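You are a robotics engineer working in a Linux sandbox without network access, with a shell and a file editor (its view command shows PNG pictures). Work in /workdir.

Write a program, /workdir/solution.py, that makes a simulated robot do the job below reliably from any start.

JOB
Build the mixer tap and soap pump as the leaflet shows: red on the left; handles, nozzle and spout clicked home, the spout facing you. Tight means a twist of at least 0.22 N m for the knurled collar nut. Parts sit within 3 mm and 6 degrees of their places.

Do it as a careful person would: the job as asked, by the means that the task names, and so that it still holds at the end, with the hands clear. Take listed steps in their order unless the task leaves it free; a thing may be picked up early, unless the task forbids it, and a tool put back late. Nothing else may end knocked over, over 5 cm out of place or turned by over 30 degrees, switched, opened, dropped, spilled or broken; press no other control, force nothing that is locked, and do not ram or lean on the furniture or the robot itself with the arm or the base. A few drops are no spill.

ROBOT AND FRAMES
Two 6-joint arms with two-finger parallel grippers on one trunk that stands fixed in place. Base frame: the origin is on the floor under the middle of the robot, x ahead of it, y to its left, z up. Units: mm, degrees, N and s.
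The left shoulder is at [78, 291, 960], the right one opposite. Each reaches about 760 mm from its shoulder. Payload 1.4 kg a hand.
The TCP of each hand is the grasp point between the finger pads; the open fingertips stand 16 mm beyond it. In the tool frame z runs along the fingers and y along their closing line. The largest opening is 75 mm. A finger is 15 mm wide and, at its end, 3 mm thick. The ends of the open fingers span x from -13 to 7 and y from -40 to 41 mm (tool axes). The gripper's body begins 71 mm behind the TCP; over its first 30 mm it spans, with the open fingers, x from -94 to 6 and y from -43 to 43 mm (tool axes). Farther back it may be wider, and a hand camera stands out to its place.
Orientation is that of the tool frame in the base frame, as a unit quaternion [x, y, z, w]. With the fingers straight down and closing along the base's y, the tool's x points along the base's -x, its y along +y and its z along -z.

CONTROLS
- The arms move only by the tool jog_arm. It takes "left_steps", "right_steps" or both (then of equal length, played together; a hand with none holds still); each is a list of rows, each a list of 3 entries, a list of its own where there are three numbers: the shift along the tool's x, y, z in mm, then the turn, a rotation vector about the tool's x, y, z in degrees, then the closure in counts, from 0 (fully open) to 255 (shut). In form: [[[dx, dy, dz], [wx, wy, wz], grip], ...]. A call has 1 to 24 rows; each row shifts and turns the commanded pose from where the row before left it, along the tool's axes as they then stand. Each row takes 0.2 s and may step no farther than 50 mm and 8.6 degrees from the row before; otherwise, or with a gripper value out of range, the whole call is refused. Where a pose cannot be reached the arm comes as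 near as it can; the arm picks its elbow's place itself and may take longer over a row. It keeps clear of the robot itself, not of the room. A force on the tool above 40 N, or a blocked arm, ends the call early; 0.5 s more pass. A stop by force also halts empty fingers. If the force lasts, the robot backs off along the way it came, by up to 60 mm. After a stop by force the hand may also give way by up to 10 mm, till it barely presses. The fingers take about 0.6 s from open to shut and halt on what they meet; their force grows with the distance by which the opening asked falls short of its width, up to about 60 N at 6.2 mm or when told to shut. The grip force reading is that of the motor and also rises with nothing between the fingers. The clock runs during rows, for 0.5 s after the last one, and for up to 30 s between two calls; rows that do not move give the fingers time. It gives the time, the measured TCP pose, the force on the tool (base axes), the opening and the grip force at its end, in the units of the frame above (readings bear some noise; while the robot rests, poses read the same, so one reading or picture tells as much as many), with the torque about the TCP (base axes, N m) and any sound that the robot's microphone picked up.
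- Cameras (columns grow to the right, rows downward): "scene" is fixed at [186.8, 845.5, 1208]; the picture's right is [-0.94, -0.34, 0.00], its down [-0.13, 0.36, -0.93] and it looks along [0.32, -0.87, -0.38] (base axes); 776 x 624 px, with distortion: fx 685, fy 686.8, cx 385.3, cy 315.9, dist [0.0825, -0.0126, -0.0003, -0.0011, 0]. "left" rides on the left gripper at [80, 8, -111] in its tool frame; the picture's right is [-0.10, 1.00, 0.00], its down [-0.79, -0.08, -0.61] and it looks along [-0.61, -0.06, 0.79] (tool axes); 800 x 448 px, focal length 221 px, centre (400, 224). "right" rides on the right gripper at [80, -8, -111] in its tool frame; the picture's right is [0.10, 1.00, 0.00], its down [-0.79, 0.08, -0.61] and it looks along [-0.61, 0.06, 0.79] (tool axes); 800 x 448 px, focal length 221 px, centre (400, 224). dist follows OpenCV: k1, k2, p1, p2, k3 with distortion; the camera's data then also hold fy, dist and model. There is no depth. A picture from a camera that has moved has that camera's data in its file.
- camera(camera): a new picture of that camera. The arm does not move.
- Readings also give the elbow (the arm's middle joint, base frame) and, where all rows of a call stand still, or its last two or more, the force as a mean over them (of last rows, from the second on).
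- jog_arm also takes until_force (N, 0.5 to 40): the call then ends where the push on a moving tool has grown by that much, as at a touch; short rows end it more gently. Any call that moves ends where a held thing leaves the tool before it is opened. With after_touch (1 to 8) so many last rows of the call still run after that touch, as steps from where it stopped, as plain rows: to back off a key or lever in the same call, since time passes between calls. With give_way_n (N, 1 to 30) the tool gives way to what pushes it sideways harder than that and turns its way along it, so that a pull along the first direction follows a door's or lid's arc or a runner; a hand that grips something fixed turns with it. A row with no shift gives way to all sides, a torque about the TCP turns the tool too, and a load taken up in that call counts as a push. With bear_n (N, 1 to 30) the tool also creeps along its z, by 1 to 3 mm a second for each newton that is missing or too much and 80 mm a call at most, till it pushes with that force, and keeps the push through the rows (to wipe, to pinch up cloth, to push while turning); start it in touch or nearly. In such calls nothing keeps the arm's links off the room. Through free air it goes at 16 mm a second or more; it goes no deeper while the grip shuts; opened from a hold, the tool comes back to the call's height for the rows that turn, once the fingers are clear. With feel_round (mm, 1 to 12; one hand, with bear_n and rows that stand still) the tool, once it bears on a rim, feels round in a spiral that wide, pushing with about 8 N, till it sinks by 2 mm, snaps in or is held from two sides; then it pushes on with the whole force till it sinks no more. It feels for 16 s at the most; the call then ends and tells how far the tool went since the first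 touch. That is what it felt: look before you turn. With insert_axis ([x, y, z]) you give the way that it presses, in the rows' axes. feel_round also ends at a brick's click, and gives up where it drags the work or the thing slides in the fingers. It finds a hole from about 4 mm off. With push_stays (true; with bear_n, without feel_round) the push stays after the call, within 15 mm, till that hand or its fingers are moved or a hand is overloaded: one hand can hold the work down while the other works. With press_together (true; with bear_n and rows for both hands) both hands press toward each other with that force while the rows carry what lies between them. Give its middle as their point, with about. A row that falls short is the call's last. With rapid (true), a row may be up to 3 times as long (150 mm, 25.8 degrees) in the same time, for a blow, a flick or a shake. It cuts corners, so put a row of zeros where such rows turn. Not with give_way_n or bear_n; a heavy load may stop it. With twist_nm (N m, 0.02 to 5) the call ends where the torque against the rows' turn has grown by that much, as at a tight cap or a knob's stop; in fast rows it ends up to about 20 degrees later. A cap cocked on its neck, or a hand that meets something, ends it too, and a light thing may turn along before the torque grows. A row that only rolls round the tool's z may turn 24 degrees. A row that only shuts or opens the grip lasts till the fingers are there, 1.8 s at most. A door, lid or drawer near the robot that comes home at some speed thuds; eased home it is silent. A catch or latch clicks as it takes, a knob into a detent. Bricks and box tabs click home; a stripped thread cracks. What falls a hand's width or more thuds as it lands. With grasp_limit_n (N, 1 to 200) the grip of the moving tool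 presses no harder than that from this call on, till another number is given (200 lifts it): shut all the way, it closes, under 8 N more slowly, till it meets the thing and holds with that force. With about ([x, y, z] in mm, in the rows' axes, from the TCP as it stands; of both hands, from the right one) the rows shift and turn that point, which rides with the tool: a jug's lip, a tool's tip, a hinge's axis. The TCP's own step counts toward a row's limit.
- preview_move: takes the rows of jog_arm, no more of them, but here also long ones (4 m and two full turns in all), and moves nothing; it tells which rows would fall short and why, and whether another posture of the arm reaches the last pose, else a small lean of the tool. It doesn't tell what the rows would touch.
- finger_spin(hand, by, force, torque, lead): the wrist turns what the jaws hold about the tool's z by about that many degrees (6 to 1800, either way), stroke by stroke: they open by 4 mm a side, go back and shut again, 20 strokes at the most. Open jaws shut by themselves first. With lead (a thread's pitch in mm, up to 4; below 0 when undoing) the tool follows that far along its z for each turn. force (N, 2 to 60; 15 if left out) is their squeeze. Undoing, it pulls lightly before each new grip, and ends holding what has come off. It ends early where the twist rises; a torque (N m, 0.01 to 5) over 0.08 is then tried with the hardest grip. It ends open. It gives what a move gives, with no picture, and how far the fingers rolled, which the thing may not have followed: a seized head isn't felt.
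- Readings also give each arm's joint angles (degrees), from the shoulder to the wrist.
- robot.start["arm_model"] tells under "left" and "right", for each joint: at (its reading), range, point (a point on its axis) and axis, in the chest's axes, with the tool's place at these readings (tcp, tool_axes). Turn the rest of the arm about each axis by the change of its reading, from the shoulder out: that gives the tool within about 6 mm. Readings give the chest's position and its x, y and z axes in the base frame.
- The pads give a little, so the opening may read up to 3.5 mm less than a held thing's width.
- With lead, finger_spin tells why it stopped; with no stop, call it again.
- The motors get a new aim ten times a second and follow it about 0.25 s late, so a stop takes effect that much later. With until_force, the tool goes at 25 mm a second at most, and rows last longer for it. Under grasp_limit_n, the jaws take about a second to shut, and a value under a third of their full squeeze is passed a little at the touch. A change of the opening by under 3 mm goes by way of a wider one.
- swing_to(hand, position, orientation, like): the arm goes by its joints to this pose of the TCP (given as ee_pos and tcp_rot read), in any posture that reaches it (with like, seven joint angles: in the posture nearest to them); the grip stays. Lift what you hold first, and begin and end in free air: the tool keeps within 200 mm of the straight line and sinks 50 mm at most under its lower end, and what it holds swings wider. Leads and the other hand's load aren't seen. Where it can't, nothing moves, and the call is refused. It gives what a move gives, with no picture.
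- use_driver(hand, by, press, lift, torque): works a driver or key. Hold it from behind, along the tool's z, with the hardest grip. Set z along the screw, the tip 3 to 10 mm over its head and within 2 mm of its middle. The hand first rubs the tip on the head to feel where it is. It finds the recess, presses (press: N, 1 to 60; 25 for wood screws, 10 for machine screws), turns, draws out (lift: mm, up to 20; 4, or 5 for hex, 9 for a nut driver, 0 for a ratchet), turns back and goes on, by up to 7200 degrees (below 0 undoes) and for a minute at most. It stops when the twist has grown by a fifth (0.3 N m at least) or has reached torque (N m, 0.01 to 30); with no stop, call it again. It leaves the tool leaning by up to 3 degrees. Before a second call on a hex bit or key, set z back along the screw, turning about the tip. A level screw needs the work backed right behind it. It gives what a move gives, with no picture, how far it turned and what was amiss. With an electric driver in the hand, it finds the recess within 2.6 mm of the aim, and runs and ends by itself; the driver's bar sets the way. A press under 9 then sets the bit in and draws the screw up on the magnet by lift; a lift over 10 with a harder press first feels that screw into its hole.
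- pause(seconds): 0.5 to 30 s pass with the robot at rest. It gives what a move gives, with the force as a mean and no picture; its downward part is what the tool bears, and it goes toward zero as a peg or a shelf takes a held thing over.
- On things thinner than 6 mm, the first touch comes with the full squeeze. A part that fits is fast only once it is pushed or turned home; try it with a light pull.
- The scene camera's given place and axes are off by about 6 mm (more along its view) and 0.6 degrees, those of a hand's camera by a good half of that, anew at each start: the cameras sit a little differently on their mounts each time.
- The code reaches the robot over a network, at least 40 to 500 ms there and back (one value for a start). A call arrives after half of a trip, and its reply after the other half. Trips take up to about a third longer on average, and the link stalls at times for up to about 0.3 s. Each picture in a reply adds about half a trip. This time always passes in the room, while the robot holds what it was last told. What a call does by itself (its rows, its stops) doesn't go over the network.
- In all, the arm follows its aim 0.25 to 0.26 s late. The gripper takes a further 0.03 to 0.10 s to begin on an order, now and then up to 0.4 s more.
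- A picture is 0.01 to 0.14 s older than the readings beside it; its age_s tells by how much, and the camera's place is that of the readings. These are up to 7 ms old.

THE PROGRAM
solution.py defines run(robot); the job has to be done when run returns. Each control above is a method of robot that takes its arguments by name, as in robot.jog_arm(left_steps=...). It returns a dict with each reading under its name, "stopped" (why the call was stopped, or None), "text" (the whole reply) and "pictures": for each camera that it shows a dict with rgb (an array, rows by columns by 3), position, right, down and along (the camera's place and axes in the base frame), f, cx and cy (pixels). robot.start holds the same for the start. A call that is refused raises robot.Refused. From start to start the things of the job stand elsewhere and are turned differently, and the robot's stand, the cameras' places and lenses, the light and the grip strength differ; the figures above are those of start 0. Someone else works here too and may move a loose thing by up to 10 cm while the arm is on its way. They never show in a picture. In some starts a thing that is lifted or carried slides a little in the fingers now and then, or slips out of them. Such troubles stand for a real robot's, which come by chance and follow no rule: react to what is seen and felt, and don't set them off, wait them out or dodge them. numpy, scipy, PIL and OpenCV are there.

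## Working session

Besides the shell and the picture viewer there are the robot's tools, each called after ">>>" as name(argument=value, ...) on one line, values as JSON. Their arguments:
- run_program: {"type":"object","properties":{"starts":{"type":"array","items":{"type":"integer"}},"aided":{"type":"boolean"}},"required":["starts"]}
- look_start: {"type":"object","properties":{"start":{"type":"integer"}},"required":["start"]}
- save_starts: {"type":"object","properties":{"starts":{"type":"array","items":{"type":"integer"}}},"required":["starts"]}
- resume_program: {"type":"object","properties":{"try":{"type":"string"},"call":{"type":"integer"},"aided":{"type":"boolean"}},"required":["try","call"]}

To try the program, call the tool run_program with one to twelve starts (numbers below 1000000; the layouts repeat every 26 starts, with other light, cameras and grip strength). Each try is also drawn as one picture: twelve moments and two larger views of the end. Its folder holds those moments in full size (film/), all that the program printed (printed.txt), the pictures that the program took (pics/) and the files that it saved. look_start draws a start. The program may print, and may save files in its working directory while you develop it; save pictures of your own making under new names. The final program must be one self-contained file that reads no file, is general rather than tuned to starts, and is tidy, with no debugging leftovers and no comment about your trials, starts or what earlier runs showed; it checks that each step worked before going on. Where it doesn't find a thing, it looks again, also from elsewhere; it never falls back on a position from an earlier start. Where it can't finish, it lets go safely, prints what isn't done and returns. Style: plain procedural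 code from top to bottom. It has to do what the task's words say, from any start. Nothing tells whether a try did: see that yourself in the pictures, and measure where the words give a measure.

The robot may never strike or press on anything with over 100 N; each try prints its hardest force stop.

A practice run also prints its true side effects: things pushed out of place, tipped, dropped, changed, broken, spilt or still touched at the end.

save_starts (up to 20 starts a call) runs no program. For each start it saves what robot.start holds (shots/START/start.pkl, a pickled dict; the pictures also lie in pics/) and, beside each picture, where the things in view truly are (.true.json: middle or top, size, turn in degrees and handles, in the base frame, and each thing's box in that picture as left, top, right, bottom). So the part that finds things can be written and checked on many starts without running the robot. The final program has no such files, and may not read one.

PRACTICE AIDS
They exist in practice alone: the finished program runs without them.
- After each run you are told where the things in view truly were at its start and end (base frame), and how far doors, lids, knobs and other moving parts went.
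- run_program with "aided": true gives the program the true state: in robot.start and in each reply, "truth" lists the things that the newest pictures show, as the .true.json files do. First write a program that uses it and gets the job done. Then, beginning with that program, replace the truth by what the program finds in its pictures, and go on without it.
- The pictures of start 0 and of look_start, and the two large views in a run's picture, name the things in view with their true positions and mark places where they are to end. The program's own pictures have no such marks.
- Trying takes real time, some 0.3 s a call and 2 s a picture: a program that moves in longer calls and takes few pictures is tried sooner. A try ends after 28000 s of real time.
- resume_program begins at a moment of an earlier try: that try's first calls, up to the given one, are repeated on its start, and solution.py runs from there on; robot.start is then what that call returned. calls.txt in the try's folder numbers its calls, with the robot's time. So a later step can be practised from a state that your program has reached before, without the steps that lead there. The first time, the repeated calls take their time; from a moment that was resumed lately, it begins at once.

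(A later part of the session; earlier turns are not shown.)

View /workdir/pics/m1.png

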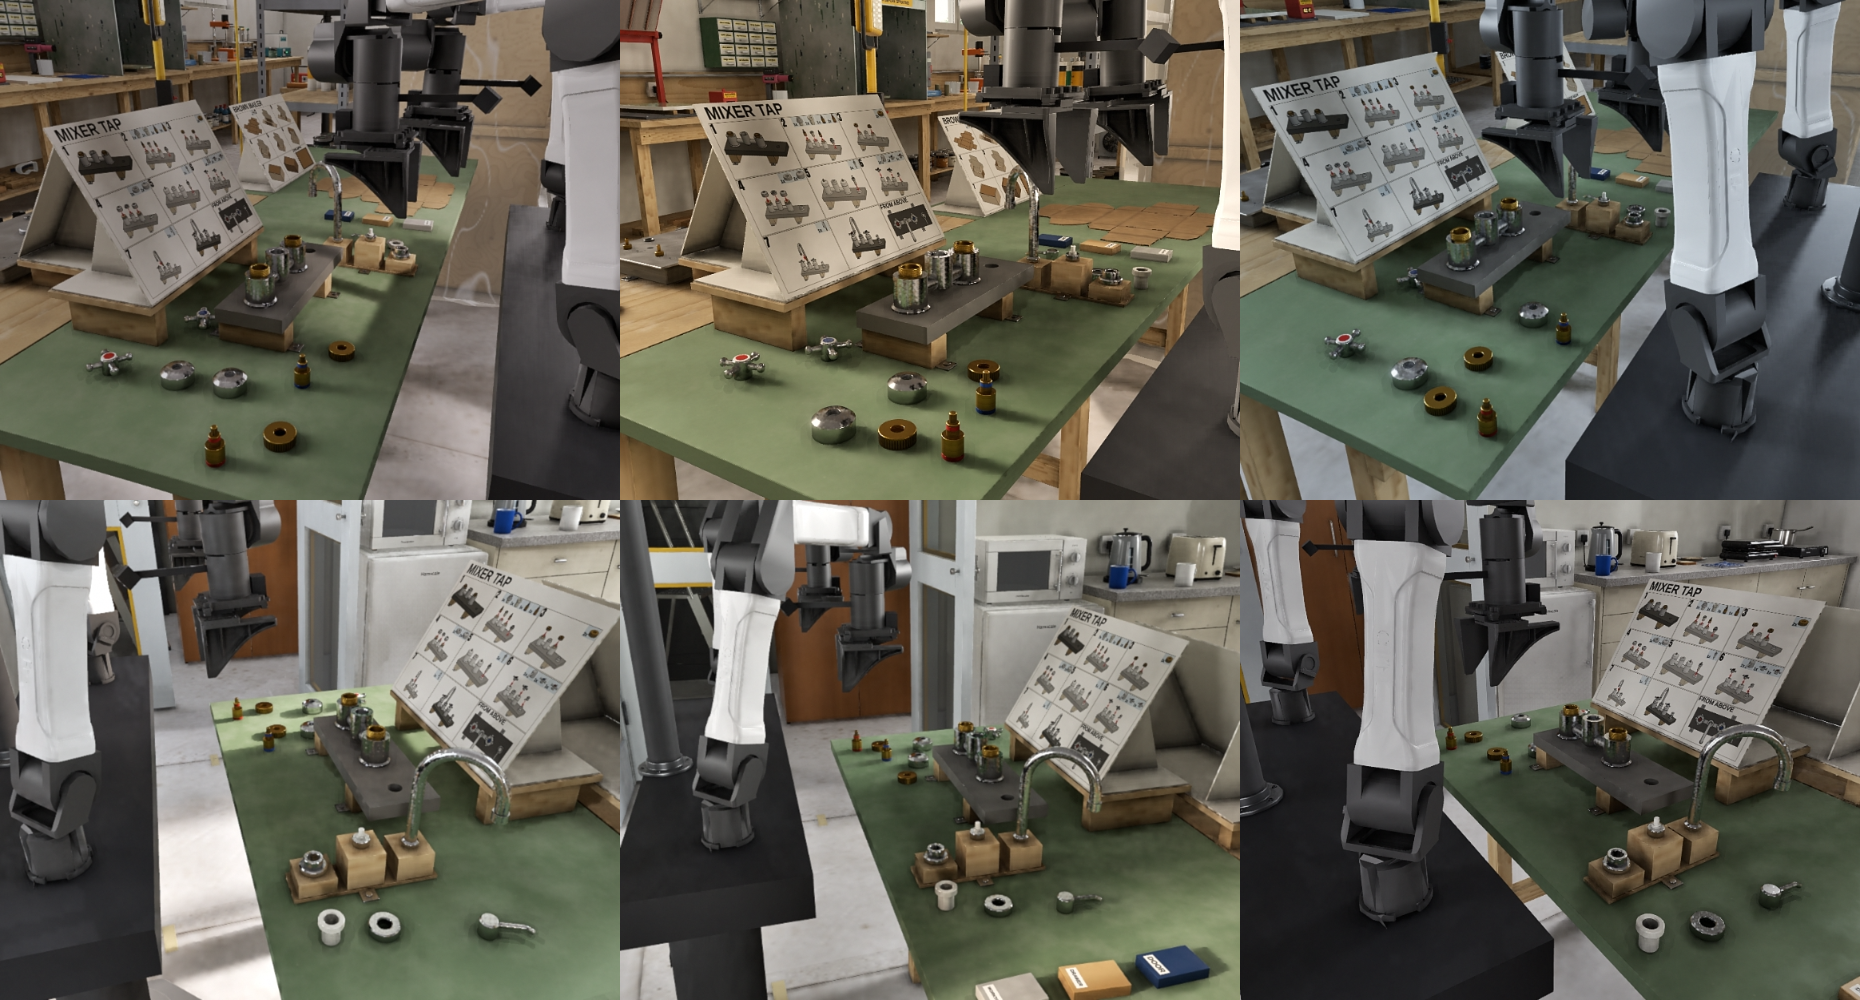

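View /workdir/pics/m2.png

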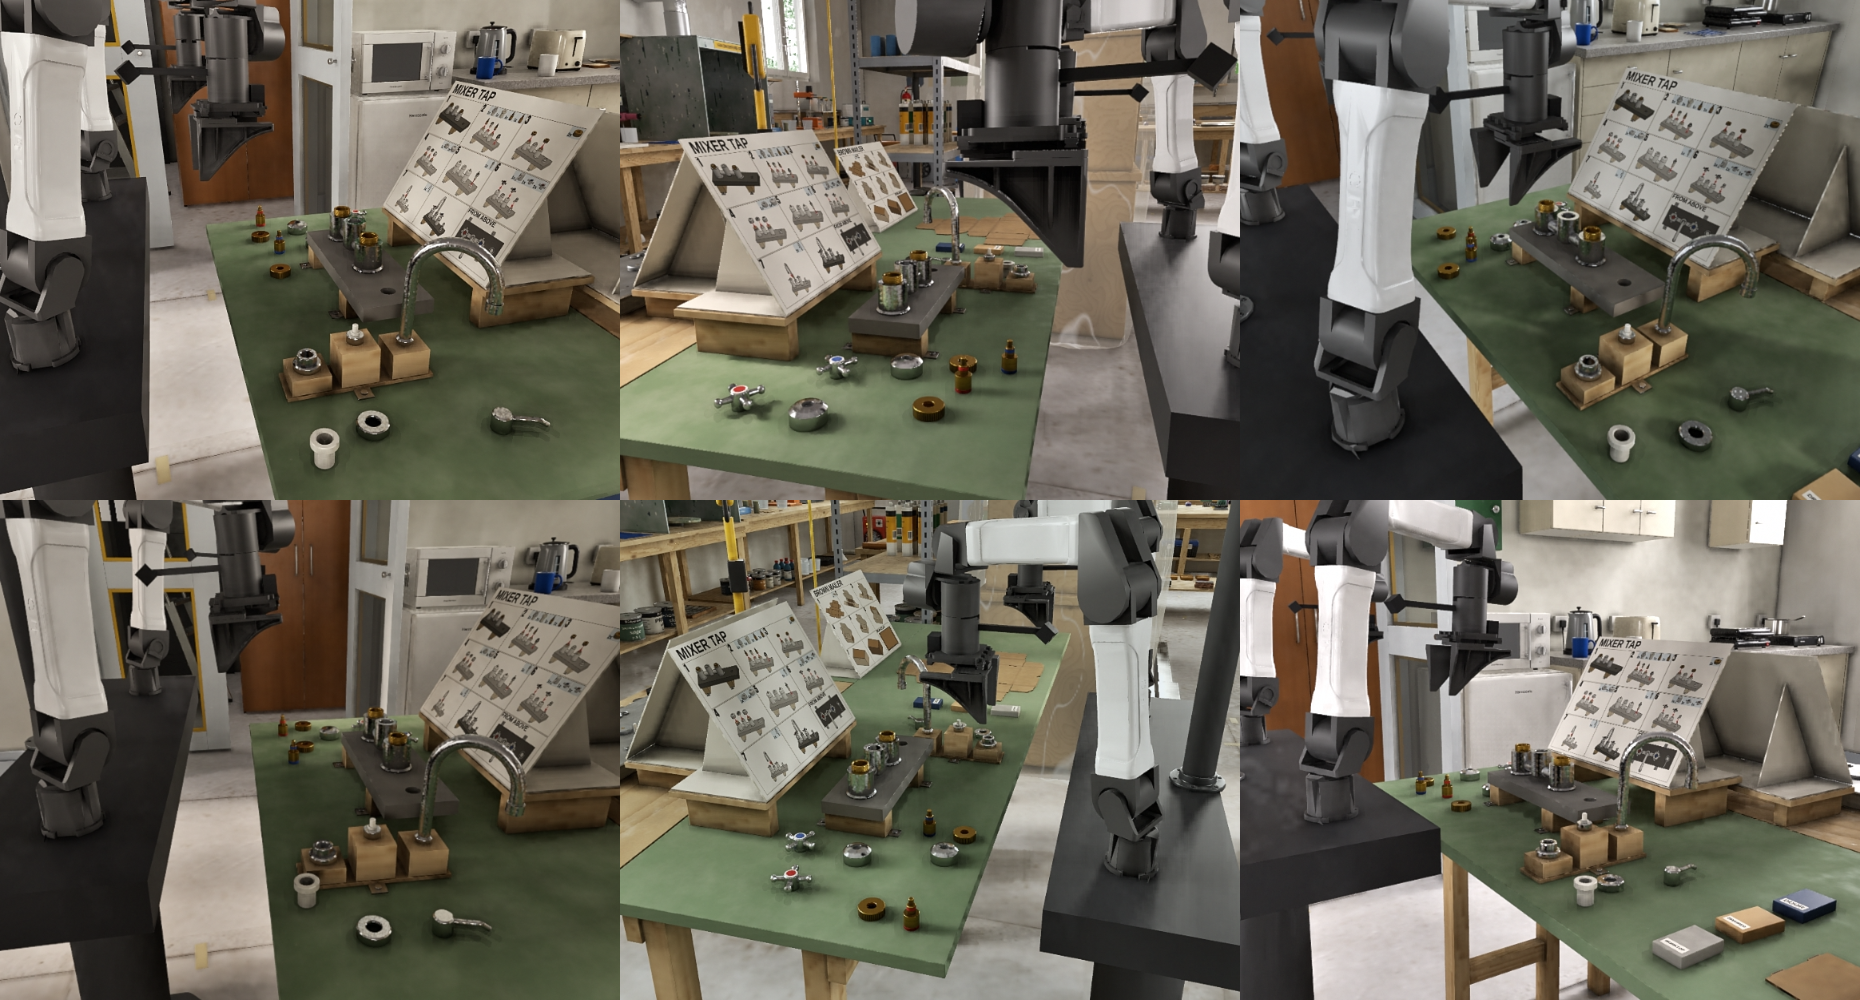

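View /workdir/pics/leaf.png

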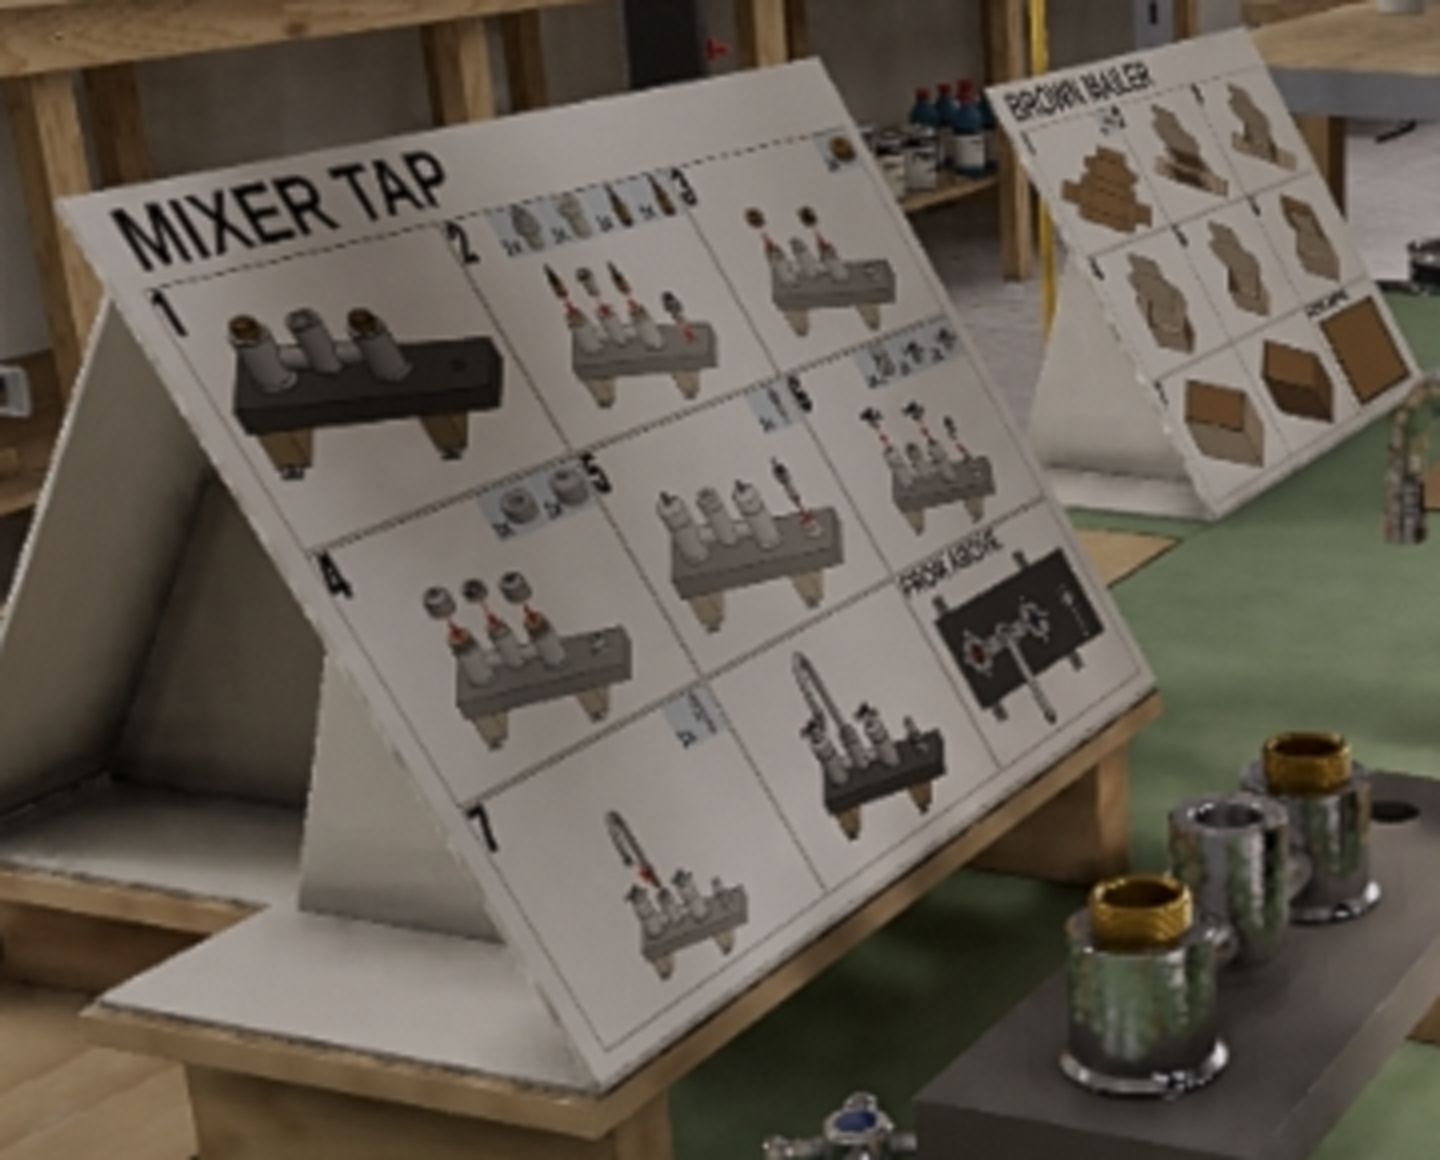

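```bash
cd /workdir; python3 -c "
import json, collections, pickle
D=collections.defaultdict(list)
for i in range(13):
    d=json.load(open(f'shots/{i}/pics/000_scene.true.json'))
    for t in d['things']:
        D[t['name']].append((i,t['centre'],t['yaw'],t['tilt'],t['foot_top_z'], {k:v for k,v in t.items() if k not in ('name','centre','yaw','tilt','foot_top_z','size','box')}))
    s=pickle.load(open(f'shots/{i}/start.pkl','rb'))
    print(i,s['left_ee_pos'],s['right_ee_pos'],s['chest position'],s['arm_model']['left']['point'][0],[ (c,p['f'],p['cx'],p['cy'],p.get('dist'),p['rgb'].shape) for c,p in s['pictures'].items()], s['pictures']['scene']['position'])
for k,v in D.items():
    print(k)
    for r in v: print('   ',r)
"
```

```text
0 [297.5, 152.7, 1016.2] [258.0, -86.8, 1016.1] [0.1, 0.1, 960.1] [60.0, 300.0, -40.9] [('scene', 685.0, 385.3, 315.9, array([ 0.0825, -0.0126, -0.0003, -0.0011,  0.    ]), (624, 776, 3)), ('right', 221.1, 400.0, 224.0, None, (448, 800, 3)), ('left', 221.1, 400.0, 224.0, None, (448, 800, 3))] [ 186.8  845.5 1208. ]
1 [288.0, 168.6, 1016.2] [261.6, -81.3, 1016.1] [-0.0, 0.2, 960.1] [60.0, 300.0, -40.9] [('scene', 826.1, 385.3, 315.9, array([ 0.0825, -0.0126, -0.0003, -0.0011,  0.    ]), (624, 776, 3)), ('right', 221.1, 400.0, 224.0, None, (448, 800, 3)), ('left', 221.1, 400.0, 224.0, None, (448, 800, 3))] [  41.4  814.5 1120.3]
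2 [298.6, 150.7, 1016.1] [258.9, -86.7, 1016.0] [0.1, -0.2, 960.1] [60.0, 300.0, -40.9] [('scene', 706.7, 385.3, 315.9, array([ 0.0825, -0.0126, -0.0003, -0.0011,  0.    ]), (624, 776, 3)), ('right', 221.1, 400.0, 224.0, None, (448, 800, 3)), ('left', 221.1, 400.0, 224.0, None, (448, 800, 3))] [   2.3  762.6 1260.8]
3 [246.3, 473.6, 1014.4] [260.7, -84.5, 1016.1] [-0.0, -0.0, 959.9] [60.0, 300.0, -40.9] [('scene', 698.4, 385.3, 315.9, array([ 0.0825, -0.0126, -0.0003, -0.0011,  0.    ]), (624, 776, 3)), ('right', 221.1, 400.0, 224.0, None, (448, 800, 3)), ('left', 221.1, 400.0, 224.0, None, (448, 800, 3))] [ 209.5 -872.6 1291.3]
4 [247.7, 477.4, 1015.6] [265.2, -64.2, 1016.2] [0.0, -0.0, 960.1] [60.0, 300.0, -40.9] [('scene', 831.5, 385.3, 315.9, array([ 0.0825, -0.0126, -0.0003, -0.0011,  0.    ]), (624, 776, 3)), ('right', 221.1, 400.0, 224.0, None, (448, 800, 3)), ('left', 221.1, 400.0, 224.0, None, (448, 800, 3))] [  105.6 -1186.6  1303.1]
5 [254.0, 471.3, 1015.1] [262.2, -79.2, 1015.9] [-0.0, -0.1, 960.0] [60.0, 300.0, -40.9] [('scene', 666.7, 385.3, 315.9, array([ 0.0825, -0.0126, -0.0003, -0.0011,  0.    ]), (624, 776, 3)), ('right', 221.1, 400.0, 224.0, None, (448, 800, 3)), ('left', 221.1, 400.0, 224.0, None, (448, 800, 3))] [ -40.8 -745.  1212.6]
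6 [243.9, 481.9, 1015.2] [255.9, -97.0, 1015.9] [0.1, 0.1, 959.9] [60.0, 300.0, -40.9] [('scene', 677.9, 385.3, 315.9, array([ 0.0825, -0.0126, -0.0003, -0.0011,  0.    ]), (624, 776, 3)), ('right', 221.1, 400.0, 224.0, None, (448, 800, 3)), ('left', 221.1, 400.0, 224.0, None, (448, 800, 3))] [ 206.9 -897.  1209.8]
7 [254.3, 466.4, 1014.7] [253.0, -104.1, 1015.9] [-0.0, 0.1, 960.1] [60.0, 300.0, -40.9] [('scene', 699.3, 385.3, 315.9, array([ 0.0825, -0.0126, -0.0003, -0.0011,  0.    ]), (624, 776, 3)), ('right', 221.1, 400.0, 224.0, None, (448, 800, 3)), ('left', 221.1, 400.0, 224.0, None, (448, 800, 3))] [ 244.8  925.9 1118.8]
8 [256.5, 463.0, 1014.8] [306.7, -134.3, 1016.3] [0.1, -0.1, 960.0] [60.0, 300.0, -40.9] [('scene', 669.8, 385.3, 315.9, array([ 0.0825, -0.0126, -0.0003, -0.0011,  0.    ]), (624, 776, 3)), ('right', 221.1, 400.0, 224.0, None, (448, 800, 3)), ('left', 221.1, 400.0, 224.0, None, (448, 800, 3))] [ -23.4 -742.3 1282.3]
9 [248.7, 475.6, 1015.3] [250.7, -107.6, 1016.3] [0.2, -0.2, 959.9] [60.0, 300.0, -40.9] [('scene', 651.4, 385.3, 315.9, array([ 0.0825, -0.0126, -0.0003, -0.0011,  0.    ]), (624, 776, 3)), ('right', 221.1, 400.0, 224.0, None, (448, 800, 3)), ('left', 221.1, 400.0, 224.0, None, (448, 800, 3))] [ 270.1 -882.7 1171.9]
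10 [296.1, 155.5, 1016.1] [273.0, -441.2, 1014.3] [0.0, -0.1, 960.0] [60.0, 300.0, -40.9] [('scene', 831.5, 385.3, 315.9, array([ 0.0825, -0.0126, -0.0003, -0.0011,  0.    ]), (624, 776, 3)), ('right', 221.1, 400.0, 224.0, None, (448, 800, 3)), ('left', 221.1, 400.0, 224.0, None, (448, 800, 3))] [ 109.5 1135.5 1374. ]
11 [283.2, 427.1, 1015.2] [279.7, -182.8, 1016.1] [0.1, -0.1, 960.0] [60.0, 300.0, -40.9] [('scene', 831.5, 385.3, 315.9, array([ 0.0825, -0.0126, -0.0003, -0.0011,  0.    ]), (624, 776, 3)), ('right', 221.1, 400.0, 224.0, None, (448, 800, 3)), ('left', 221.1, 400.0, 224.0, None, (448, 800, 3))] [ -175.7 -1208.5  1135.4]
12 [279.6, 434.6, 1014.3] [282.0, -177.9, 1016.3] [-0.1, -0.0, 959.9] [60.0, 300.0, -40.9] [('scene', 667.1, 385.3, 315.9, array([ 0.0825, -0.0126, -0.0003, -0.0011,  0.    ]), (624, 776, 3)), ('right', 221.1, 400.0, 224.0, None, (448, 800, 3)), ('left', 221.1, 400.0, 224.0, None, (448, 800, 3))] [ 202.  -973.3 1190.9]
red tap cartridge
    (0, [468.0, 380.0, 755.0], -70.0, 0, [730.0, 781.0], {})
    (1, [349.0, 291.0, 755.0], -107.0, 0, [730.0, 781.0], {})
    (2, [323.0, 335.0, 755.0], -100.0, 0, [730.0, 781.0], {})
    (3, [344.0, 313.0, 755.0], -74.0, 0, [730.0, 781.0], {})
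    (4, [343.0, 328.0, 755.0], -54.0, 0, [730.0, 781.0], {})
    (5, [359.0, 297.0, 755.0], -107.0, 0, [730.0, 781.0], {})
    (6, [422.0, 376.0, 755.0], -120.0, 0, [730.0, 781.0], {})
    (7, [396.0, 209.0, 755.0], -108.0, 0, [730.0, 781.0], {})
    (8, [427.0, 213.0, 755.0], -115.0, 0, [730.0, 781.0], {})
    (9, [369.0, 316.0, 755.0], -70.0, 0, [730.0, 781.0], {})
    (10, [359.0, 356.0, 755.0], -82.0, 0, [730.0, 781.0], {})
    (11, [417.0, 112.0, 755.0], -66.0, 0, [730.0, 781.0], {})
    (12, [372.0, 226.0, 755.0], -58.0, 0, [730.0, 781.0], {})
valve shroud
    (0, [600.0, 255.0, 742.0], -60.0, 0, [730.0, 755.0], {})
    (0, [519.0, 246.0, 742.0], -111.0, 0, [730.0, 755.0], {})
    (1, [487.0, 321.0, 742.0], -93.0, 0, [730.0, 755.0], {})
    (1, [467.0, 206.0, 742.0], -58.0, 0, [730.0, 755.0], {})
    (2, [476.0, 306.0, 742.0], -81.0, 0, [730.0, 755.0], {})
    (2, [397.0, 96.0, 742.0], -117.0, 0, [730.0, 755.0], {})
    (3, [523.0, 310.0, 742.0], -95.0, 0, [730.0, 755.0], {})
    (3, [489.0, 192.0, 742.0], -83.0, 0, [730.0, 755.0], {})
    (4, [501.0, 299.0, 742.0], -81.0, 0, [730.0, 755.0], {})
    (4, [463.0, 197.0, 742.0], -73.0, 0, [730.0, 755.0], {})
    (5, [562.0, 340.0, 742.0], -67.0, 0, [730.0, 755.0], {})
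    (5, [509.0, 166.0, 742.0], -84.0, 0, [730.0, 755.0], {})
    (6, [500.0, 307.0, 742.0], -113.0, 0, [730.0, 755.0], {})
    (6, [520.0, 208.0, 742.0], -85.0, 0, [730.0, 755.0], {})
    (7, [571.0, 337.0, 742.0], -64.0, 0, [730.0, 755.0], {})
    (7, [490.0, 176.0, 742.0], -91.0, 0, [730.0, 755.0], {})
    (8, [567.0, 222.0, 742.0], -127.0, 0, [730.0, 755.0], {})
    (8, [486.0, 187.0, 742.0], -92.0, 0, [730.0, 755.0], {})
    (9, [480.0, 281.0, 742.0], -84.0, 0, [730.0, 755.0], {})
    (9, [543.0, 191.0, 742.0], -114.0, 0, [730.0, 755.0], {})
    (10, [358.0, 167.0, 742.0], -62.0, 0, [730.0, 755.0], {})
    (10, [504.0, 210.0, 742.0], -117.0, 0, [730.0, 755.0], {})
    (11, [531.0, 230.0, 742.0], -78.0, 0, [730.0, 755.0], {})
    (11, [514.0, 77.0, 742.0], -63.0, 0, [730.0, 755.0], {})
    (12, [501.0, 184.0, 742.0], -120.0, 0, [730.0, 755.0], {})
    (12, [498.0, 75.0, 742.0], -103.0, 0, [730.0, 755.0], {})
blue tap cartridge
    (0, [424.0, 201.0, 755.0], -74.0, 0, [730.0, 781.0], {})
    (1, [366.0, 188.0, 755.0], -111.0, 0, [730.0, 781.0], {})
    (2, [326.0, 124.0, 755.0], -108.0, 0, [730.0, 781.0], {})
    (3, [386.0, 145.0, 755.0], -93.0, 0, [730.0, 781.0], {})
    (4, [399.0, 247.0, 755.0], -82.0, 0, [730.0, 781.0], {})
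    (5, [406.0, 125.0, 755.0], -89.0, 0, [730.0, 781.0], {})
    (6, [432.0, 197.0, 755.0], -96.0, 0, [730.0, 781.0], {})
    (7, [340.0, 134.0, 755.0], -61.0, 0, [730.0, 781.0], {})
    (8, [403.0, 168.0, 755.0], -93.0, 0, [730.0, 781.0], {})
    (9, [376.0, 142.0, 755.0], -121.0, 0, [730.0, 781.0], {})
    (10, [406.0, 93.0, 755.0], -98.0, 0, [730.0, 781.0], {})
    (11, [380.0, 172.0, 755.0], -123.0, 0, [730.0, 781.0], {})
    (12, [360.0, 15.0, 755.0], -112.0, 0, [730.0, 781.0], {})
spout bush
    (0, [395.0, -346.0, 747.0], -61.0, 0, [730.0, 765.0], {})
    (1, [342.0, -366.0, 747.0], -103.0, 0, [730.0, 765.0], {})
    (2, [336.0, -360.0, 747.0], -112.0, 0, [730.0, 765.0], {})
    (3, [367.0, -376.0, 747.0], -72.0, 0, [730.0, 765.0], {})
    (4, [361.0, -362.0, 747.0], -87.0, 0, [730.0, 765.0], {})
    (5, [330.0, -388.0, 747.0], -106.0, 0, [730.0, 765.0], {})
    (6, [353.0, -418.0, 747.0], -57.0, 0, [730.0, 765.0], {})
    (7, [410.0, -358.0, 747.0], -63.0, 0, [730.0, 765.0], {})
    (8, [332.0, -392.0, 747.0], -88.0, 0, [730.0, 765.0], {})
    (9, [339.0, -330.0, 747.0], -102.0, 0, [730.0, 765.0], {})
    (10, [462.0, -376.0, 747.0], -95.0, 0, [730.0, 765.0], {})
    (11, [354.0, -497.0, 747.0], -100.0, 0, [730.0, 765.0], {})
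    (12, [359.0, -476.0, 747.0], -97.0, 0, [730.0, 765.0], {})
spout trim ring
    (0, [410.0, -409.0, 736.0], -80.0, 0, [730.0, 743.0], {})
    (1, [429.0, -385.0, 736.0], -67.0, 0, [730.0, 743.0], {})
    (2, [410.0, -395.0, 736.0], -81.0, 0, [730.0, 743.0], {})
    (3, [438.0, -380.0, 736.0], -95.0, 0, [730.0, 743.0], {})
    (4, [434.0, -391.0, 736.0], -87.0, 0, [730.0, 743.0], {})
    (5, [411.0, -406.0, 736.0], -103.0, 0, [730.0, 743.0], {})
    (6, [427.0, -383.0, 736.0], -87.0, 0, [730.0, 743.0], {})
    (7, [428.0, -425.0, 736.0], -74.0, 0, [730.0, 743.0], {})
    (8, [432.0, -426.0, 736.0], -91.0, 0, [730.0, 743.0], {})
    (9, [411.0, -402.0, 736.0], -75.0, 0, [730.0, 743.0], {})
    (10, [407.0, -399.0, 736.0], -89.0, 0, [730.0, 743.0], {})
    (11, [419.0, -472.0, 736.0], -89.0, 0, [730.0, 743.0], {})
    (12, [422.0, -468.0, 736.0], -103.0, 0, [730.0, 743.0], {})
soap pump flange
    (0, [370.0, -275.0, 760.0], -90.0, 0, [738.0, 782.0], {})
    (1, [370.0, -275.0, 760.0], -90.0, 0, [738.0, 782.0], {})
    (2, [370.0, -275.0, 760.0], -90.0, 0, [738.0, 782.0], {})
    (3, [370.0, -275.0, 760.0], -90.0, 0, [738.0, 782.0], {})
    (4, [370.0, -275.0, 760.0], -90.0, 0, [738.0, 782.0], {})
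    (5, [370.0, -275.0, 760.0], -90.0, 0, [738.0, 782.0], {})
    (6, [370.0, -275.0, 760.0], -90.0, 0, [738.0, 782.0], {})
    (7, [370.0, -275.0, 760.0], -90.0, 0, [738.0, 782.0], {})
    (8, [370.0, -275.0, 760.0], -90.0, 0, [738.0, 782.0], {})
    (9, [370.0, -275.0, 760.0], -90.0, 0, [738.0, 782.0], {})
    (10, [370.0, -275.0, 760.0], -90.0, 0, [738.0, 782.0], {})
    (11, [370.0, -375.0, 760.0], -90.0, 0, [738.0, 782.0], {})
    (12, [370.0, -375.0, 760.0], -90.0, 0, [738.0, 782.0], {})
soap pump
    (0, [440.0, -275.0, 778.0], -90.0, 0, [738.0, 817.0], {})
    (1, [440.0, -275.0, 778.0], -90.0, 0, [738.0, 817.0], {})
    (2, [440.0, -275.0, 778.0], -90.0, 0, [738.0, 817.0], {})
    (3, [440.0, -275.0, 778.0], -90.0, 0, [738.0, 817.0], {})
    (4, [440.0, -275.0, 778.0], -90.0, 0, [738.0, 817.0], {})
    (5, [440.0, -275.0, 778.0], -90.0, 0, [738.0, 817.0], {})
    (6, [440.0, -275.0, 778.0], -90.0, 0, [738.0, 817.0], {})
    (7, [440.0, -275.0, 778.0], -90.0, 0, [738.0, 817.0], {})
    (8, [440.0, -275.0, 778.0], -90.0, 0, [738.0, 817.0], {})
    (9, [440.0, -275.0, 778.0], -90.0, 0, [738.0, 817.0], {})
    (10, [440.0, -275.0, 778.0], -90.0, 0, [738.0, 817.0], {})
    (11, [440.0, -375.0, 778.0], -90.0, 0, [738.0, 817.0], {})
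    (12, [440.0, -375.0, 778.0], -90.0, 0, [738.0, 817.0], {})
knurled collar nut
    (0, [408.0, 322.0, 737.0], -112.0, 0, [730.0, 744.0], {})
    (0, [392.0, 103.0, 737.0], -87.0, 0, [730.0, 744.0], {})
    (1, [417.0, 296.0, 737.0], -95.0, 0, [730.0, 744.0], {})
    (1, [412.0, 107.0, 737.0], -69.0, 0, [730.0, 744.0], {})
    (2, [405.0, 327.0, 737.0], -94.0, 0, [730.0, 744.0], {})
    (2, [412.0, 230.0, 737.0], -108.0, 0, [730.0, 744.0], {})
    (3, [411.0, 340.0, 737.0], -77.0, 0, [730.0, 744.0], {})
    (3, [416.0, 211.0, 737.0], -106.0, 0, [730.0, 744.0], {})
    (4, [399.0, 322.0, 737.0], -91.0, 0, [730.0, 744.0], {})
    (4, [417.0, 115.0, 737.0], -91.0, 0, [730.0, 744.0], {})
    (5, [423.0, 318.0, 737.0], -101.0, 0, [730.0, 744.0], {})
    (5, [425.0, 203.0, 737.0], -93.0, 0, [730.0, 744.0], {})
    (6, [405.0, 283.0, 737.0], -67.0, 0, [730.0, 744.0], {})
    (6, [410.0, 87.0, 737.0], -95.0, 0, [730.0, 744.0], {})
    (7, [426.0, 281.0, 737.0], -103.0, 0, [730.0, 744.0], {})
    (7, [410.0, 143.0, 737.0], -82.0, 0, [730.0, 744.0], {})
    (8, [406.0, 298.0, 737.0], -92.0, 0, [730.0, 744.0], {})
    (8, [338.0, 139.0, 737.0], -108.0, 0, [730.0, 744.0], {})
    (9, [424.0, 354.0, 737.0], -84.0, 0, [730.0, 744.0], {})
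    (9, [410.0, 212.0, 737.0], -91.0, 0, [730.0, 744.0], {})
    (10, [427.0, 342.0, 737.0], -78.0, 0, [730.0, 744.0], {})
    (10, [340.0, 90.0, 737.0], -113.0, 0, [730.0, 744.0], {})
    (11, [417.0, 238.0, 737.0], -91.0, 0, [730.0, 744.0], {})
    (11, [403.0, 13.0, 737.0], -103.0, 0, [730.0, 744.0], {})
    (12, [538.0, 265.0, 737.0], -78.0, 0, [730.0, 744.0], {})
    (12, [417.0, 155.0, 737.0], -98.0, 0, [730.0, 744.0], {})
red cross handle
    (0, [708.0, 268.0, 744.0], -38.0, 0, [730.0, 757.0], {})
    (1, [683.0, 277.0, 744.0], -77.0, 0, [730.0, 757.0], {})
    (2, [599.0, 306.0, 744.0], -78.0, 0, [730.0, 757.0], {})
    (3, [633.0, 315.0, 744.0], -63.0, 0, [730.0, 757.0], {})
    (4, [687.0, 318.0, 744.0], -75.0, 0, [730.0, 757.0], {})
    (5, [709.0, 282.0, 744.0], -62.0, 0, [730.0, 757.0], {})
    (6, [658.0, 335.0, 744.0], -72.0, 0, [730.0, 757.0], {})
    (7, [676.0, 327.0, 744.0], -37.0, 0, [730.0, 757.0], {})
    (8, [695.0, 264.0, 744.0], -69.0, 0, [730.0, 757.0], {})
    (9, [572.0, 305.0, 744.0], -80.0, 0, [730.0, 757.0], {})
    (10, [575.0, 314.0, 744.0], -75.0, 0, [730.0, 757.0], {})
    (11, [645.0, 228.0, 744.0], -48.0, 0, [730.0, 757.0], {})
    (12, [667.0, 224.0, 744.0], -25.0, 0, [730.0, 757.0], {})
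blue cross handle
    (0, [646.0, 99.0, 744.0], -62.0, 0, [730.0, 757.0], {})
    (1, [624.0, 174.0, 744.0], -36.0, 0, [730.0, 757.0], {})
    (2, [641.0, 104.0, 744.0], -33.0, 0, [730.0, 757.0], {})
    (7, [588.0, 212.0, 744.0], -39.0, 0, [730.0, 757.0], {})
    (9, [644.0, 205.0, 744.0], -41.0, 0, [730.0, 757.0], {})
    (10, [613.0, 206.0, 744.0], -19.0, 0, [730.0, 757.0], {})
    (12, [602.0, 108.0, 744.0], -58.0, 0, [730.0, 757.0], {})
swivel spout
    (0, [559.0, -313.0, 842.0], 50.0, 2, [731.0, 952.0], {})
    (1, [559.0, -313.0, 842.0], 50.0, 2, [731.0, 952.0], {})
    (2, [559.0, -313.0, 842.0], 50.0, 2, [731.0, 952.0], {})
    (3, [559.0, -313.0, 842.0], 50.0, 2, [731.0, 952.0], {})
    (4, [559.0, -313.0, 842.0], 50.0, 2, [731.0, 952.0], {})
    (5, [559.0, -313.0, 842.0], 50.0, 2, [731.0, 952.0], {})
    (6, [559.0, -313.0, 842.0], 50.0, 2, [731.0, 952.0], {})
    (7, [559.0, -313.0, 842.0], 50.0, 2, [731.0, 952.0], {})
    (8, [559.0, -313.0, 842.0], 50.0, 2, [731.0, 952.0], {})
    (9, [559.0, -313.0, 842.0], 50.0, 2, [731.0, 952.0], {})
    (10, [559.0, -313.0, 842.0], 50.0, 2, [731.0, 952.0], {})
    (11, [559.0, -413.0, 842.0], 50.0, 2, [731.0, 952.0], {})
    (12, [559.0, -413.0, 842.0], 50.0, 2, [731.0, 952.0], {})
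soap nozzle
    (0, [489.0, -408.0, 742.0], 82.0, 0, [730.0, 754.0], {})
    (1, [568.0, -437.0, 742.0], 107.0, 0, [730.0, 754.0], {})
    (2, [513.0, -394.0, 742.0], 80.0, 0, [730.0, 754.0], {})
    (3, [585.0, -425.0, 742.0], 67.0, 0, [730.0, 754.0], {})
    (4, [551.0, -418.0, 742.0], 84.0, 0, [730.0, 754.0], {})
    (5, [543.0, -416.0, 742.0], 83.0, 0, [730.0, 754.0], {})
    (6, [602.0, -430.0, 742.0], 68.0, 0, [730.0, 754.0], {})
    (7, [588.0, -408.0, 742.0], 65.0, 0, [730.0, 754.0], {})
    (8, [550.0, -422.0, 742.0], 73.0, 0, [730.0, 754.0], {})
    (9, [516.0, -413.0, 742.0], 72.0, 0, [730.0, 754.0], {})
    (10, [591.0, -420.0, 742.0], 50.0, 0, [730.0, 754.0], {})
    (11, [530.0, -508.0, 742.0], 96.0, 0, [730.0, 754.0], {})
    (12, [499.0, -535.0, 742.0], 94.0, 0, [730.0, 754.0], {})
concrete sample
    (10, [380.0, -575.0, 738.0], -87.0, 0, [730.0, 746.0], {})
oak sample
    (10, [490.0, -575.0, 738.0], -94.0, 0, [730.0, 746.0], {})
```

View /workdir/runs/002_start1/pics/000_scene.png

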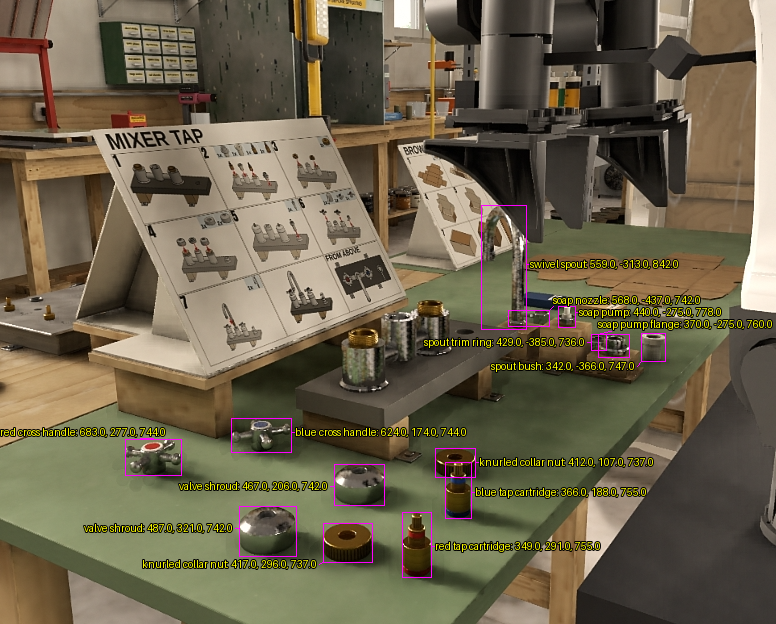

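>>> save_starts(starts=[13,14,15,16,17,18,19,20,21,22,23,24,25])

```text
shots/13: start.pkl, pics/000_scene.true.json, pics/000_right.true.json, pics/000_left.true.json
shots/14: start.pkl, pics/000_scene.true.json, pics/000_right.true.json, pics/000_left.true.json
shots/15: start.pkl, pics/000_scene.true.json, pics/000_right.true.json, pics/000_left.true.json
shots/16: start.pkl, pics/000_scene.true.json, pics/000_right.true.json, pics/000_left.true.json
shots/17: start.pkl, pics/000_scene.true.json, pics/000_right.true.json, pics/000_left.true.json
shots/18: start.pkl, pics/000_scene.true.json, pics/000_right.true.json, pics/000_left.true.json
shots/19: start.pkl, pics/000_scene.true.json, pics/000_right.true.json, pics/000_left.true.json
shots/20: start.pkl, pics/000_scene.true.json, pics/000_right.true.json, pics/000_left.true.json
shots/21: start.pkl, pics/000_scene.true.json, pics/000_right.true.json, pics/000_left.true.json
shots/22: start.pkl, pics/000_scene.true.json, pics/000_right.true.json, pics/000_left.true.json
shots/23: start.pkl, pics/000_scene.true.json, pics/000_right.true.json, pics/000_left.true.json
shots/24: start.pkl, pics/000_scene.true.json, pics/000_right.true.json, pics/000_left.true.json
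shots/25: start.pkl, pics/000_scene.true.json, pics/000_right.true.json, pics/000_left.true.json
```

```bash
cd /workdir; python3 -c "
import json, collections, pickle
D=collections.defaultdict(list)
for i in range(13,26):
    d=json.load(open(f'shots/{i}/pics/000_scene.true.json'))
    for t in d['things']:
        D[t['name']].append((i,t['centre'],t['yaw'],t['tilt'],t['foot_top_z']))
    s=pickle.load(open(f'shots/{i}/start.pkl','rb'))
    print(i,s['left_ee_pos'],s['right_ee_pos'],s['chest position'], s['pictures']['scene']['position'], s['pictures']['scene']['f'])
for k,v in D.items():
    print(k)
    print('  ','; '.join(f'{r[0]}:{r[1][0]:.0f},{r[1][1]:.0f},{r[1][2]:.0f} y{r[2]:.0f}' for r in v))
"
```

```text
13 [243.9, 482.7, 1016.1] [275.5, -439.0, 1013.9] [0.0, -0.1, 959.9] [ 232.9  945.1 1128.1] 830.0
14 [305.0, 136.2, 1016.2] [306.8, -133.8, 1016.3] [-0.1, 0.1, 960.0] [ -57.9  802.3 1131.2] 661.9
15 [242.5, 483.4, 1014.5] [257.3, -92.2, 1016.3] [0.1, 0.2, 960.0] [ -65.1 -772.7 1284.3] 687.1
16 [261.4, 457.5, 1015.6] [303.1, -140.9, 1016.0] [-0.2, -0.1, 959.9] [  21.3 -751.  1248.1] 685.3
17 [251.6, 473.9, 1015.6] [262.8, -77.0, 1016.1] [0.2, -0.0, 960.1] [ 207.4 -887.7 1191.1] 670.4
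18 [247.6, 477.7, 1015.4] [262.5, -79.6, 1016.4] [-0.1, 0.1, 959.8] [ 261.4 -902.3 1167.7] 697.6
19 [253.5, 472.0, 1015.5] [263.3, -76.1, 1016.0] [0.0, 0.0, 960.0] [  -5.5 1181.4 1317. ] 831.5
20 [256.2, 469.3, 1015.8] [260.3, -81.6, 1016.3] [-0.0, -0.2, 960.0] [ -156.3 -1132.3  1289. ] 831.5
21 [249.5, 470.6, 1015.6] [260.7, -81.2, 1016.0] [0.1, -0.0, 960.1] [ 193.6 -912.9 1188.7] 694.5
22 [245.6, 473.8, 1015.0] [306.0, -134.7, 1016.3] [0.0, 0.0, 960.0] [ -49.5 -785.6 1195.4] 698.5
23 [247.6, 478.9, 1016.2] [260.9, -83.7, 1016.1] [-0.0, -0.1, 959.9] [-504.   898.9 1343.1] 831.5
24 [251.3, 474.3, 1015.2] [265.6, -67.8, 1016.2] [-0.1, -0.1, 960.0] [  -66.7 -1144.   1348.6] 831.5
25 [296.1, 152.5, 1016.6] [259.6, -84.1, 1016.2] [0.1, -0.1, 960.0] [  21.5  822.5 1091.4] 831.5
red tap cartridge
   13:436,374,755 y-89; 14:351,279,755 y-59; 15:405,377,755 y-72; 16:426,200,755 y-83; 17:472,364,755 y-95; 18:328,268,755 y-82; 19:418,237,755 y-65; 20:436,185,755 y-89; 21:346,258,755 y-55; 22:360,301,755 y-109; 23:325,322,755 y-99; 24:363,292,755 y-85; 25:417,353,755 y-110
valve shroud
   13:489,347,742 y-89; 13:488,224,742 y-88; 14:540,344,742 y-94; 14:472,230,742 y-88; 15:488,282,742 y-86; 15:496,205,742 y-93; 16:518,335,742 y-88; 16:416,93,742 y-88; 17:512,295,742 y-81; 17:412,100,742 y-70; 18:484,245,742 y-106; 19:497,303,742 y-99; 19:483,204,742 y-81; 20:410,330,742 y-69; 20:500,194,742 y-91; 21:488,324,742 y-102; 21:466,203,742 y-93; 22:495,319,742 y-96; 22:528,232,742 y-93; 23:475,313,742 y-98; 23:458,176,742 y-115; 24:495,298,742 y-82; 24:427,171,742 y-94; 25:554,349,742 y-122; 25:470,191,742 y-117
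blue tap cartridge
   13:417,243,755 y-118; 14:388,93,755 y-118; 15:399,219,755 y-77; 16:323,99,755 y-100; 17:337,216,755 y-117; 18:343,83,755 y-71; 19:328,250,755 y-101; 20:329,163,755 y-79; 21:408,198,755 y-70; 22:407,150,755 y-125; 23:401,266,755 y-112; 24:409,266,755 y-103; 25:396,188,755 y-57
spout bush
   13:343,-412,747 y-60; 14:415,-438,747 y-78; 15:357,-347,747 y-71; 16:360,-371,747 y-99; 17:356,-360,747 y-102; 18:343,-392,747 y-91; 19:356,-384,747 y-85; 20:340,-382,747 y-111; 21:339,-421,747 y-73; 22:335,-333,747 y-112; 23:445,-457,747 y-106; 24:380,-399,747 y-81; 25:351,-409,747 y-56
spout trim ring
   13:421,-418,736 y-101; 14:412,-375,736 y-110; 15:437,-414,736 y-90; 16:428,-383,736 y-94; 17:419,-410,736 y-90; 18:428,-383,736 y-103; 19:424,-423,736 y-61; 20:427,-388,736 y-104; 21:412,-382,736 y-74; 22:429,-428,736 y-98; 23:415,-393,736 y-85; 24:439,-412,736 y-87; 25:439,-426,736 y-90
soap pump flange
   13:370,-275,760 y-90; 14:370,-275,760 y-90; 15:370,-275,760 y-90; 16:370,-275,760 y-90; 17:370,-275,760 y-90; 18:370,-275,760 y-90; 19:370,-275,760 y-90; 20:370,-275,760 y-90; 21:370,-275,760 y-90; 22:370,-275,760 y-90; 23:370,-275,760 y-90; 24:370,-275,760 y-90; 25:370,-275,760 y-90
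soap pump
   13:440,-275,778 y-90; 14:440,-275,778 y-90; 15:440,-275,778 y-90; 16:440,-275,778 y-90; 17:440,-275,778 y-90; 18:440,-275,778 y-90; 19:440,-275,778 y-90; 20:440,-275,778 y-90; 21:440,-275,778 y-90; 22:440,-275,778 y-90; 23:440,-275,778 y-90; 24:440,-275,778 y-90; 25:440,-275,778 y-90
knurled collar nut
   13:411,320,737 y-83; 13:399,109,737 y-116; 14:425,342,737 y-91; 14:401,198,737 y-91; 15:406,305,737 y-93; 15:411,136,737 y-110; 16:406,319,737 y-78; 16:422,256,737 y-88; 17:418,281,737 y-85; 17:339,105,737 y-83; 18:408,322,737 y-107; 18:381,151,737 y-89; 19:423,346,737 y-85; 19:389,129,737 y-92; 20:524,366,737 y-84; 20:417,246,737 y-105; 21:405,298,737 y-94; 21:364,102,737 y-89; 22:420,328,737 y-99; 22:405,230,737 y-75; 23:402,348,737 y-99; 23:382,86,737 y-64; 24:411,351,737 y-77; 24:361,123,737 y-81; 25:410,276,737 y-74; 25:341,131,737 y-101
red cross handle
   13:599,327,744 y-66; 14:642,317,744 y-52; 15:588,344,744 y-41; 16:709,280,744 y-86; 17:622,322,744 y-68; 18:646,329,744 y-39; 19:710,313,744 y-58; 20:631,320,744 y-78; 21:600,311,744 y-44; 22:633,305,744 y-38; 23:645,346,744 y-45; 24:589,310,744 y-34; 25:652,302,744 y-76
blue cross handle
   13:582,190,744 y-17; 14:578,197,744 y-40; 15:590,207,744 y-46; 16:587,217,744 y-44; 18:646,158,744 y-23; 19:586,198,744 y-36; 22:623,188,744 y-69; 23:625,190,744 y-61; 25:443,78,744 y-53
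swivel spout
   13:559,-313,842 y50; 14:559,-313,842 y50; 15:559,-313,842 y50; 16:559,-313,842 y50; 17:559,-313,842 y50; 18:559,-313,842 y50; 19:559,-313,842 y50; 20:559,-313,842 y50; 21:559,-313,842 y50; 22:559,-313,842 y50; 23:559,-313,842 y50; 24:559,-313,842 y50; 25:559,-313,842 y50
soap nozzle
   13:546,-416,742 y54; 14:604,-395,742 y70; 15:591,-437,742 y77; 16:506,-403,742 y105; 17:512,-425,742 y57; 18:621,-391,742 y90; 19:510,-438,742 y68; 20:582,-424,742 y57; 21:611,-422,742 y115; 22:438,-363,742 y100; 23:607,-422,742 y96; 24:568,-431,742 y84; 25:533,-425,742 y112
concrete sample
   13:380,-575,738 y-87
oak sample
   13:490,-575,738 y-94
```

```bash
mkdir -p /workdir/dev && cd /workdir && cat > dev/base0.py <<'EOF'
import numpy as np, pickle, time, os
from scipy.spatial.transform import Rotation as Rot
np.set_printoptions(precision=2, suppress=True, linewidth=200)
DOWN = np.diag([-1., 1., -1.])
S = {}
LOG = []
def Rz(a): return Rot.from_euler('z', a, degrees=True).as_matrix()
def Ry(a): return Rot.from_euler('y', a, degrees=True).as_matrix()
def Rx(a): return Rot.from_euler('x', a, degrees=True).as_matrix()
def pose(r, h): return np.array(r[h+'_ee_pos'], float), Rot.from_quat(r[h+'_tcp_rot']).as_matrix()
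def init(robot):
    S['robot'] = robot; S['last'] = robot.start
    for h in ('left', 'right'):
        S[h] = dict(zip('pR', pose(robot.start, h)), g=0)
def note(tag, r):
    S['last'] = r
    d = {k: v for k, v in r.items() if k != 'pictures'}
    d['pictures'] = r.get('pictures')
    d['tag'] = tag
    d['cmd'] = {h: dict(S[h]) for h in ('left', 'right')}
    LOG.append(d)
    return r
def dump():
    pickle.dump(LOG, open('log.pkl', 'wb'))
def rows_to(h, p, R, g=None, mm=40., deg=8., still=0):
    c = S[h]
    g = c['g'] if g is None else g
    w = Rot.from_matrix(c['R'].T @ R).as_rotvec(degrees=True)
    n = max(1, int(np.ceil(max(np.linalg.norm(p - c['p']) / mm, np.linalg.norm(w) / deg))))
    rows = []; Rc = c['R']
    for i in range(n):
        rows.append([(Rc.T @ (p - c['p']) / n).tolist(), (w / n).tolist(), int(g)])
        Rc = Rc @ Rot.from_rotvec(w / n, degrees=True).as_matrix()
    rows += [[[0, 0, 0], [0, 0, 0], int(g)]] * still
    c.update(p=np.array(p, float), R=R, g=g)
    return rows
def go(h, p, R=None, g=None, mm=40., deg=8., still=0, tag='go', **kw):
    p = np.array(p, float); R = S[h]['R'] if R is None else R
    rows = rows_to(h, p, R, g, mm, deg, still)
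    t0 = time.time()
    for i in range(0, len(rows), 24):
        r = note(tag, S['robot'].jog_arm(**{h + '_steps': rows[i:i + 24]}, **kw))
        if r['stopped']: break
    q, Q = pose(r, h)
    print(tag, h, 't', r['time_s'], 'cmd', p, 'err', q - p, 'rot', Rot.from_matrix(Q @ R.T).as_rotvec(degrees=True), 'F', r[h + '_force'], 'M', r[h+'_moment'], 'w', r[h + '_gripper_width'], r[h+'_finger_force'], 'J', r[h + '_joint angles'], r['stopped'], 'real %.1f' % (time.time() - t0))
    return r
def pic(c, tag='pic'):
    t0 = time.time()
    r = note(tag, S['robot'].camera(camera=c))
    print('pic', c, tag, len(LOG) - 1, 'real %.1f' % (time.time() - t0))
    return r
EOF
cat dev/base0.py > solution.py; cat >> solution.py <<'EOF'

def run(robot):
    init(robot)
    print(os.getcwd(), list(robot.start.keys()))
    print(robot.start.get('truth'))
    r = go('left', [297, 152, 1016])
    print(r.keys()); print(r['text']); print(r['pictures'].keys())
    go('left', [297, 152, 1016]); go('left', [297, 152, 1016])
    go('right', [330, -330, 1016], DOWN)
    # leaflet
    go('left', [480, 20, 1010], Ry(-50) @ DOWN); pic('left'); pic('scene')
    go('left', [560, 60, 1010], Ry(-50) @ DOWN); pic('left')
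    go('left', [560, -60, 1010], Ry(-50) @ DOWN); pic('left')
    go('left', [540, -60, 950], Ry(-45) @ DOWN); pic('left')
    go('left', [540, 60, 950], Ry(-45) @ DOWN); pic('left')
    go('left', [480, 60, 980], DOWN); pic('left')
    go('left', [520, 0, 900], DOWN); pic('left')
    go('left', [520, 70, 880], DOWN); pic('left'); pic('scene')
    go('left', [540, 250, 900], DOWN); pic('left')
    go('left', [468, 380, 830], DOWN); pic('left')
    go('left', [424, 201, 830], DOWN); pic('left')
    go('left', [424, 201, 900], DOWN)
    go('left', [330, 300, 950], DOWN)
    go('right', [400, -300, 900], DOWN); pic('right')
    go('right', [390, -320, 850], DOWN); pic('right')
    go('right', [430, -400, 820], DOWN); pic('right')
    dump()
EOF
```

```text
(no output)
```

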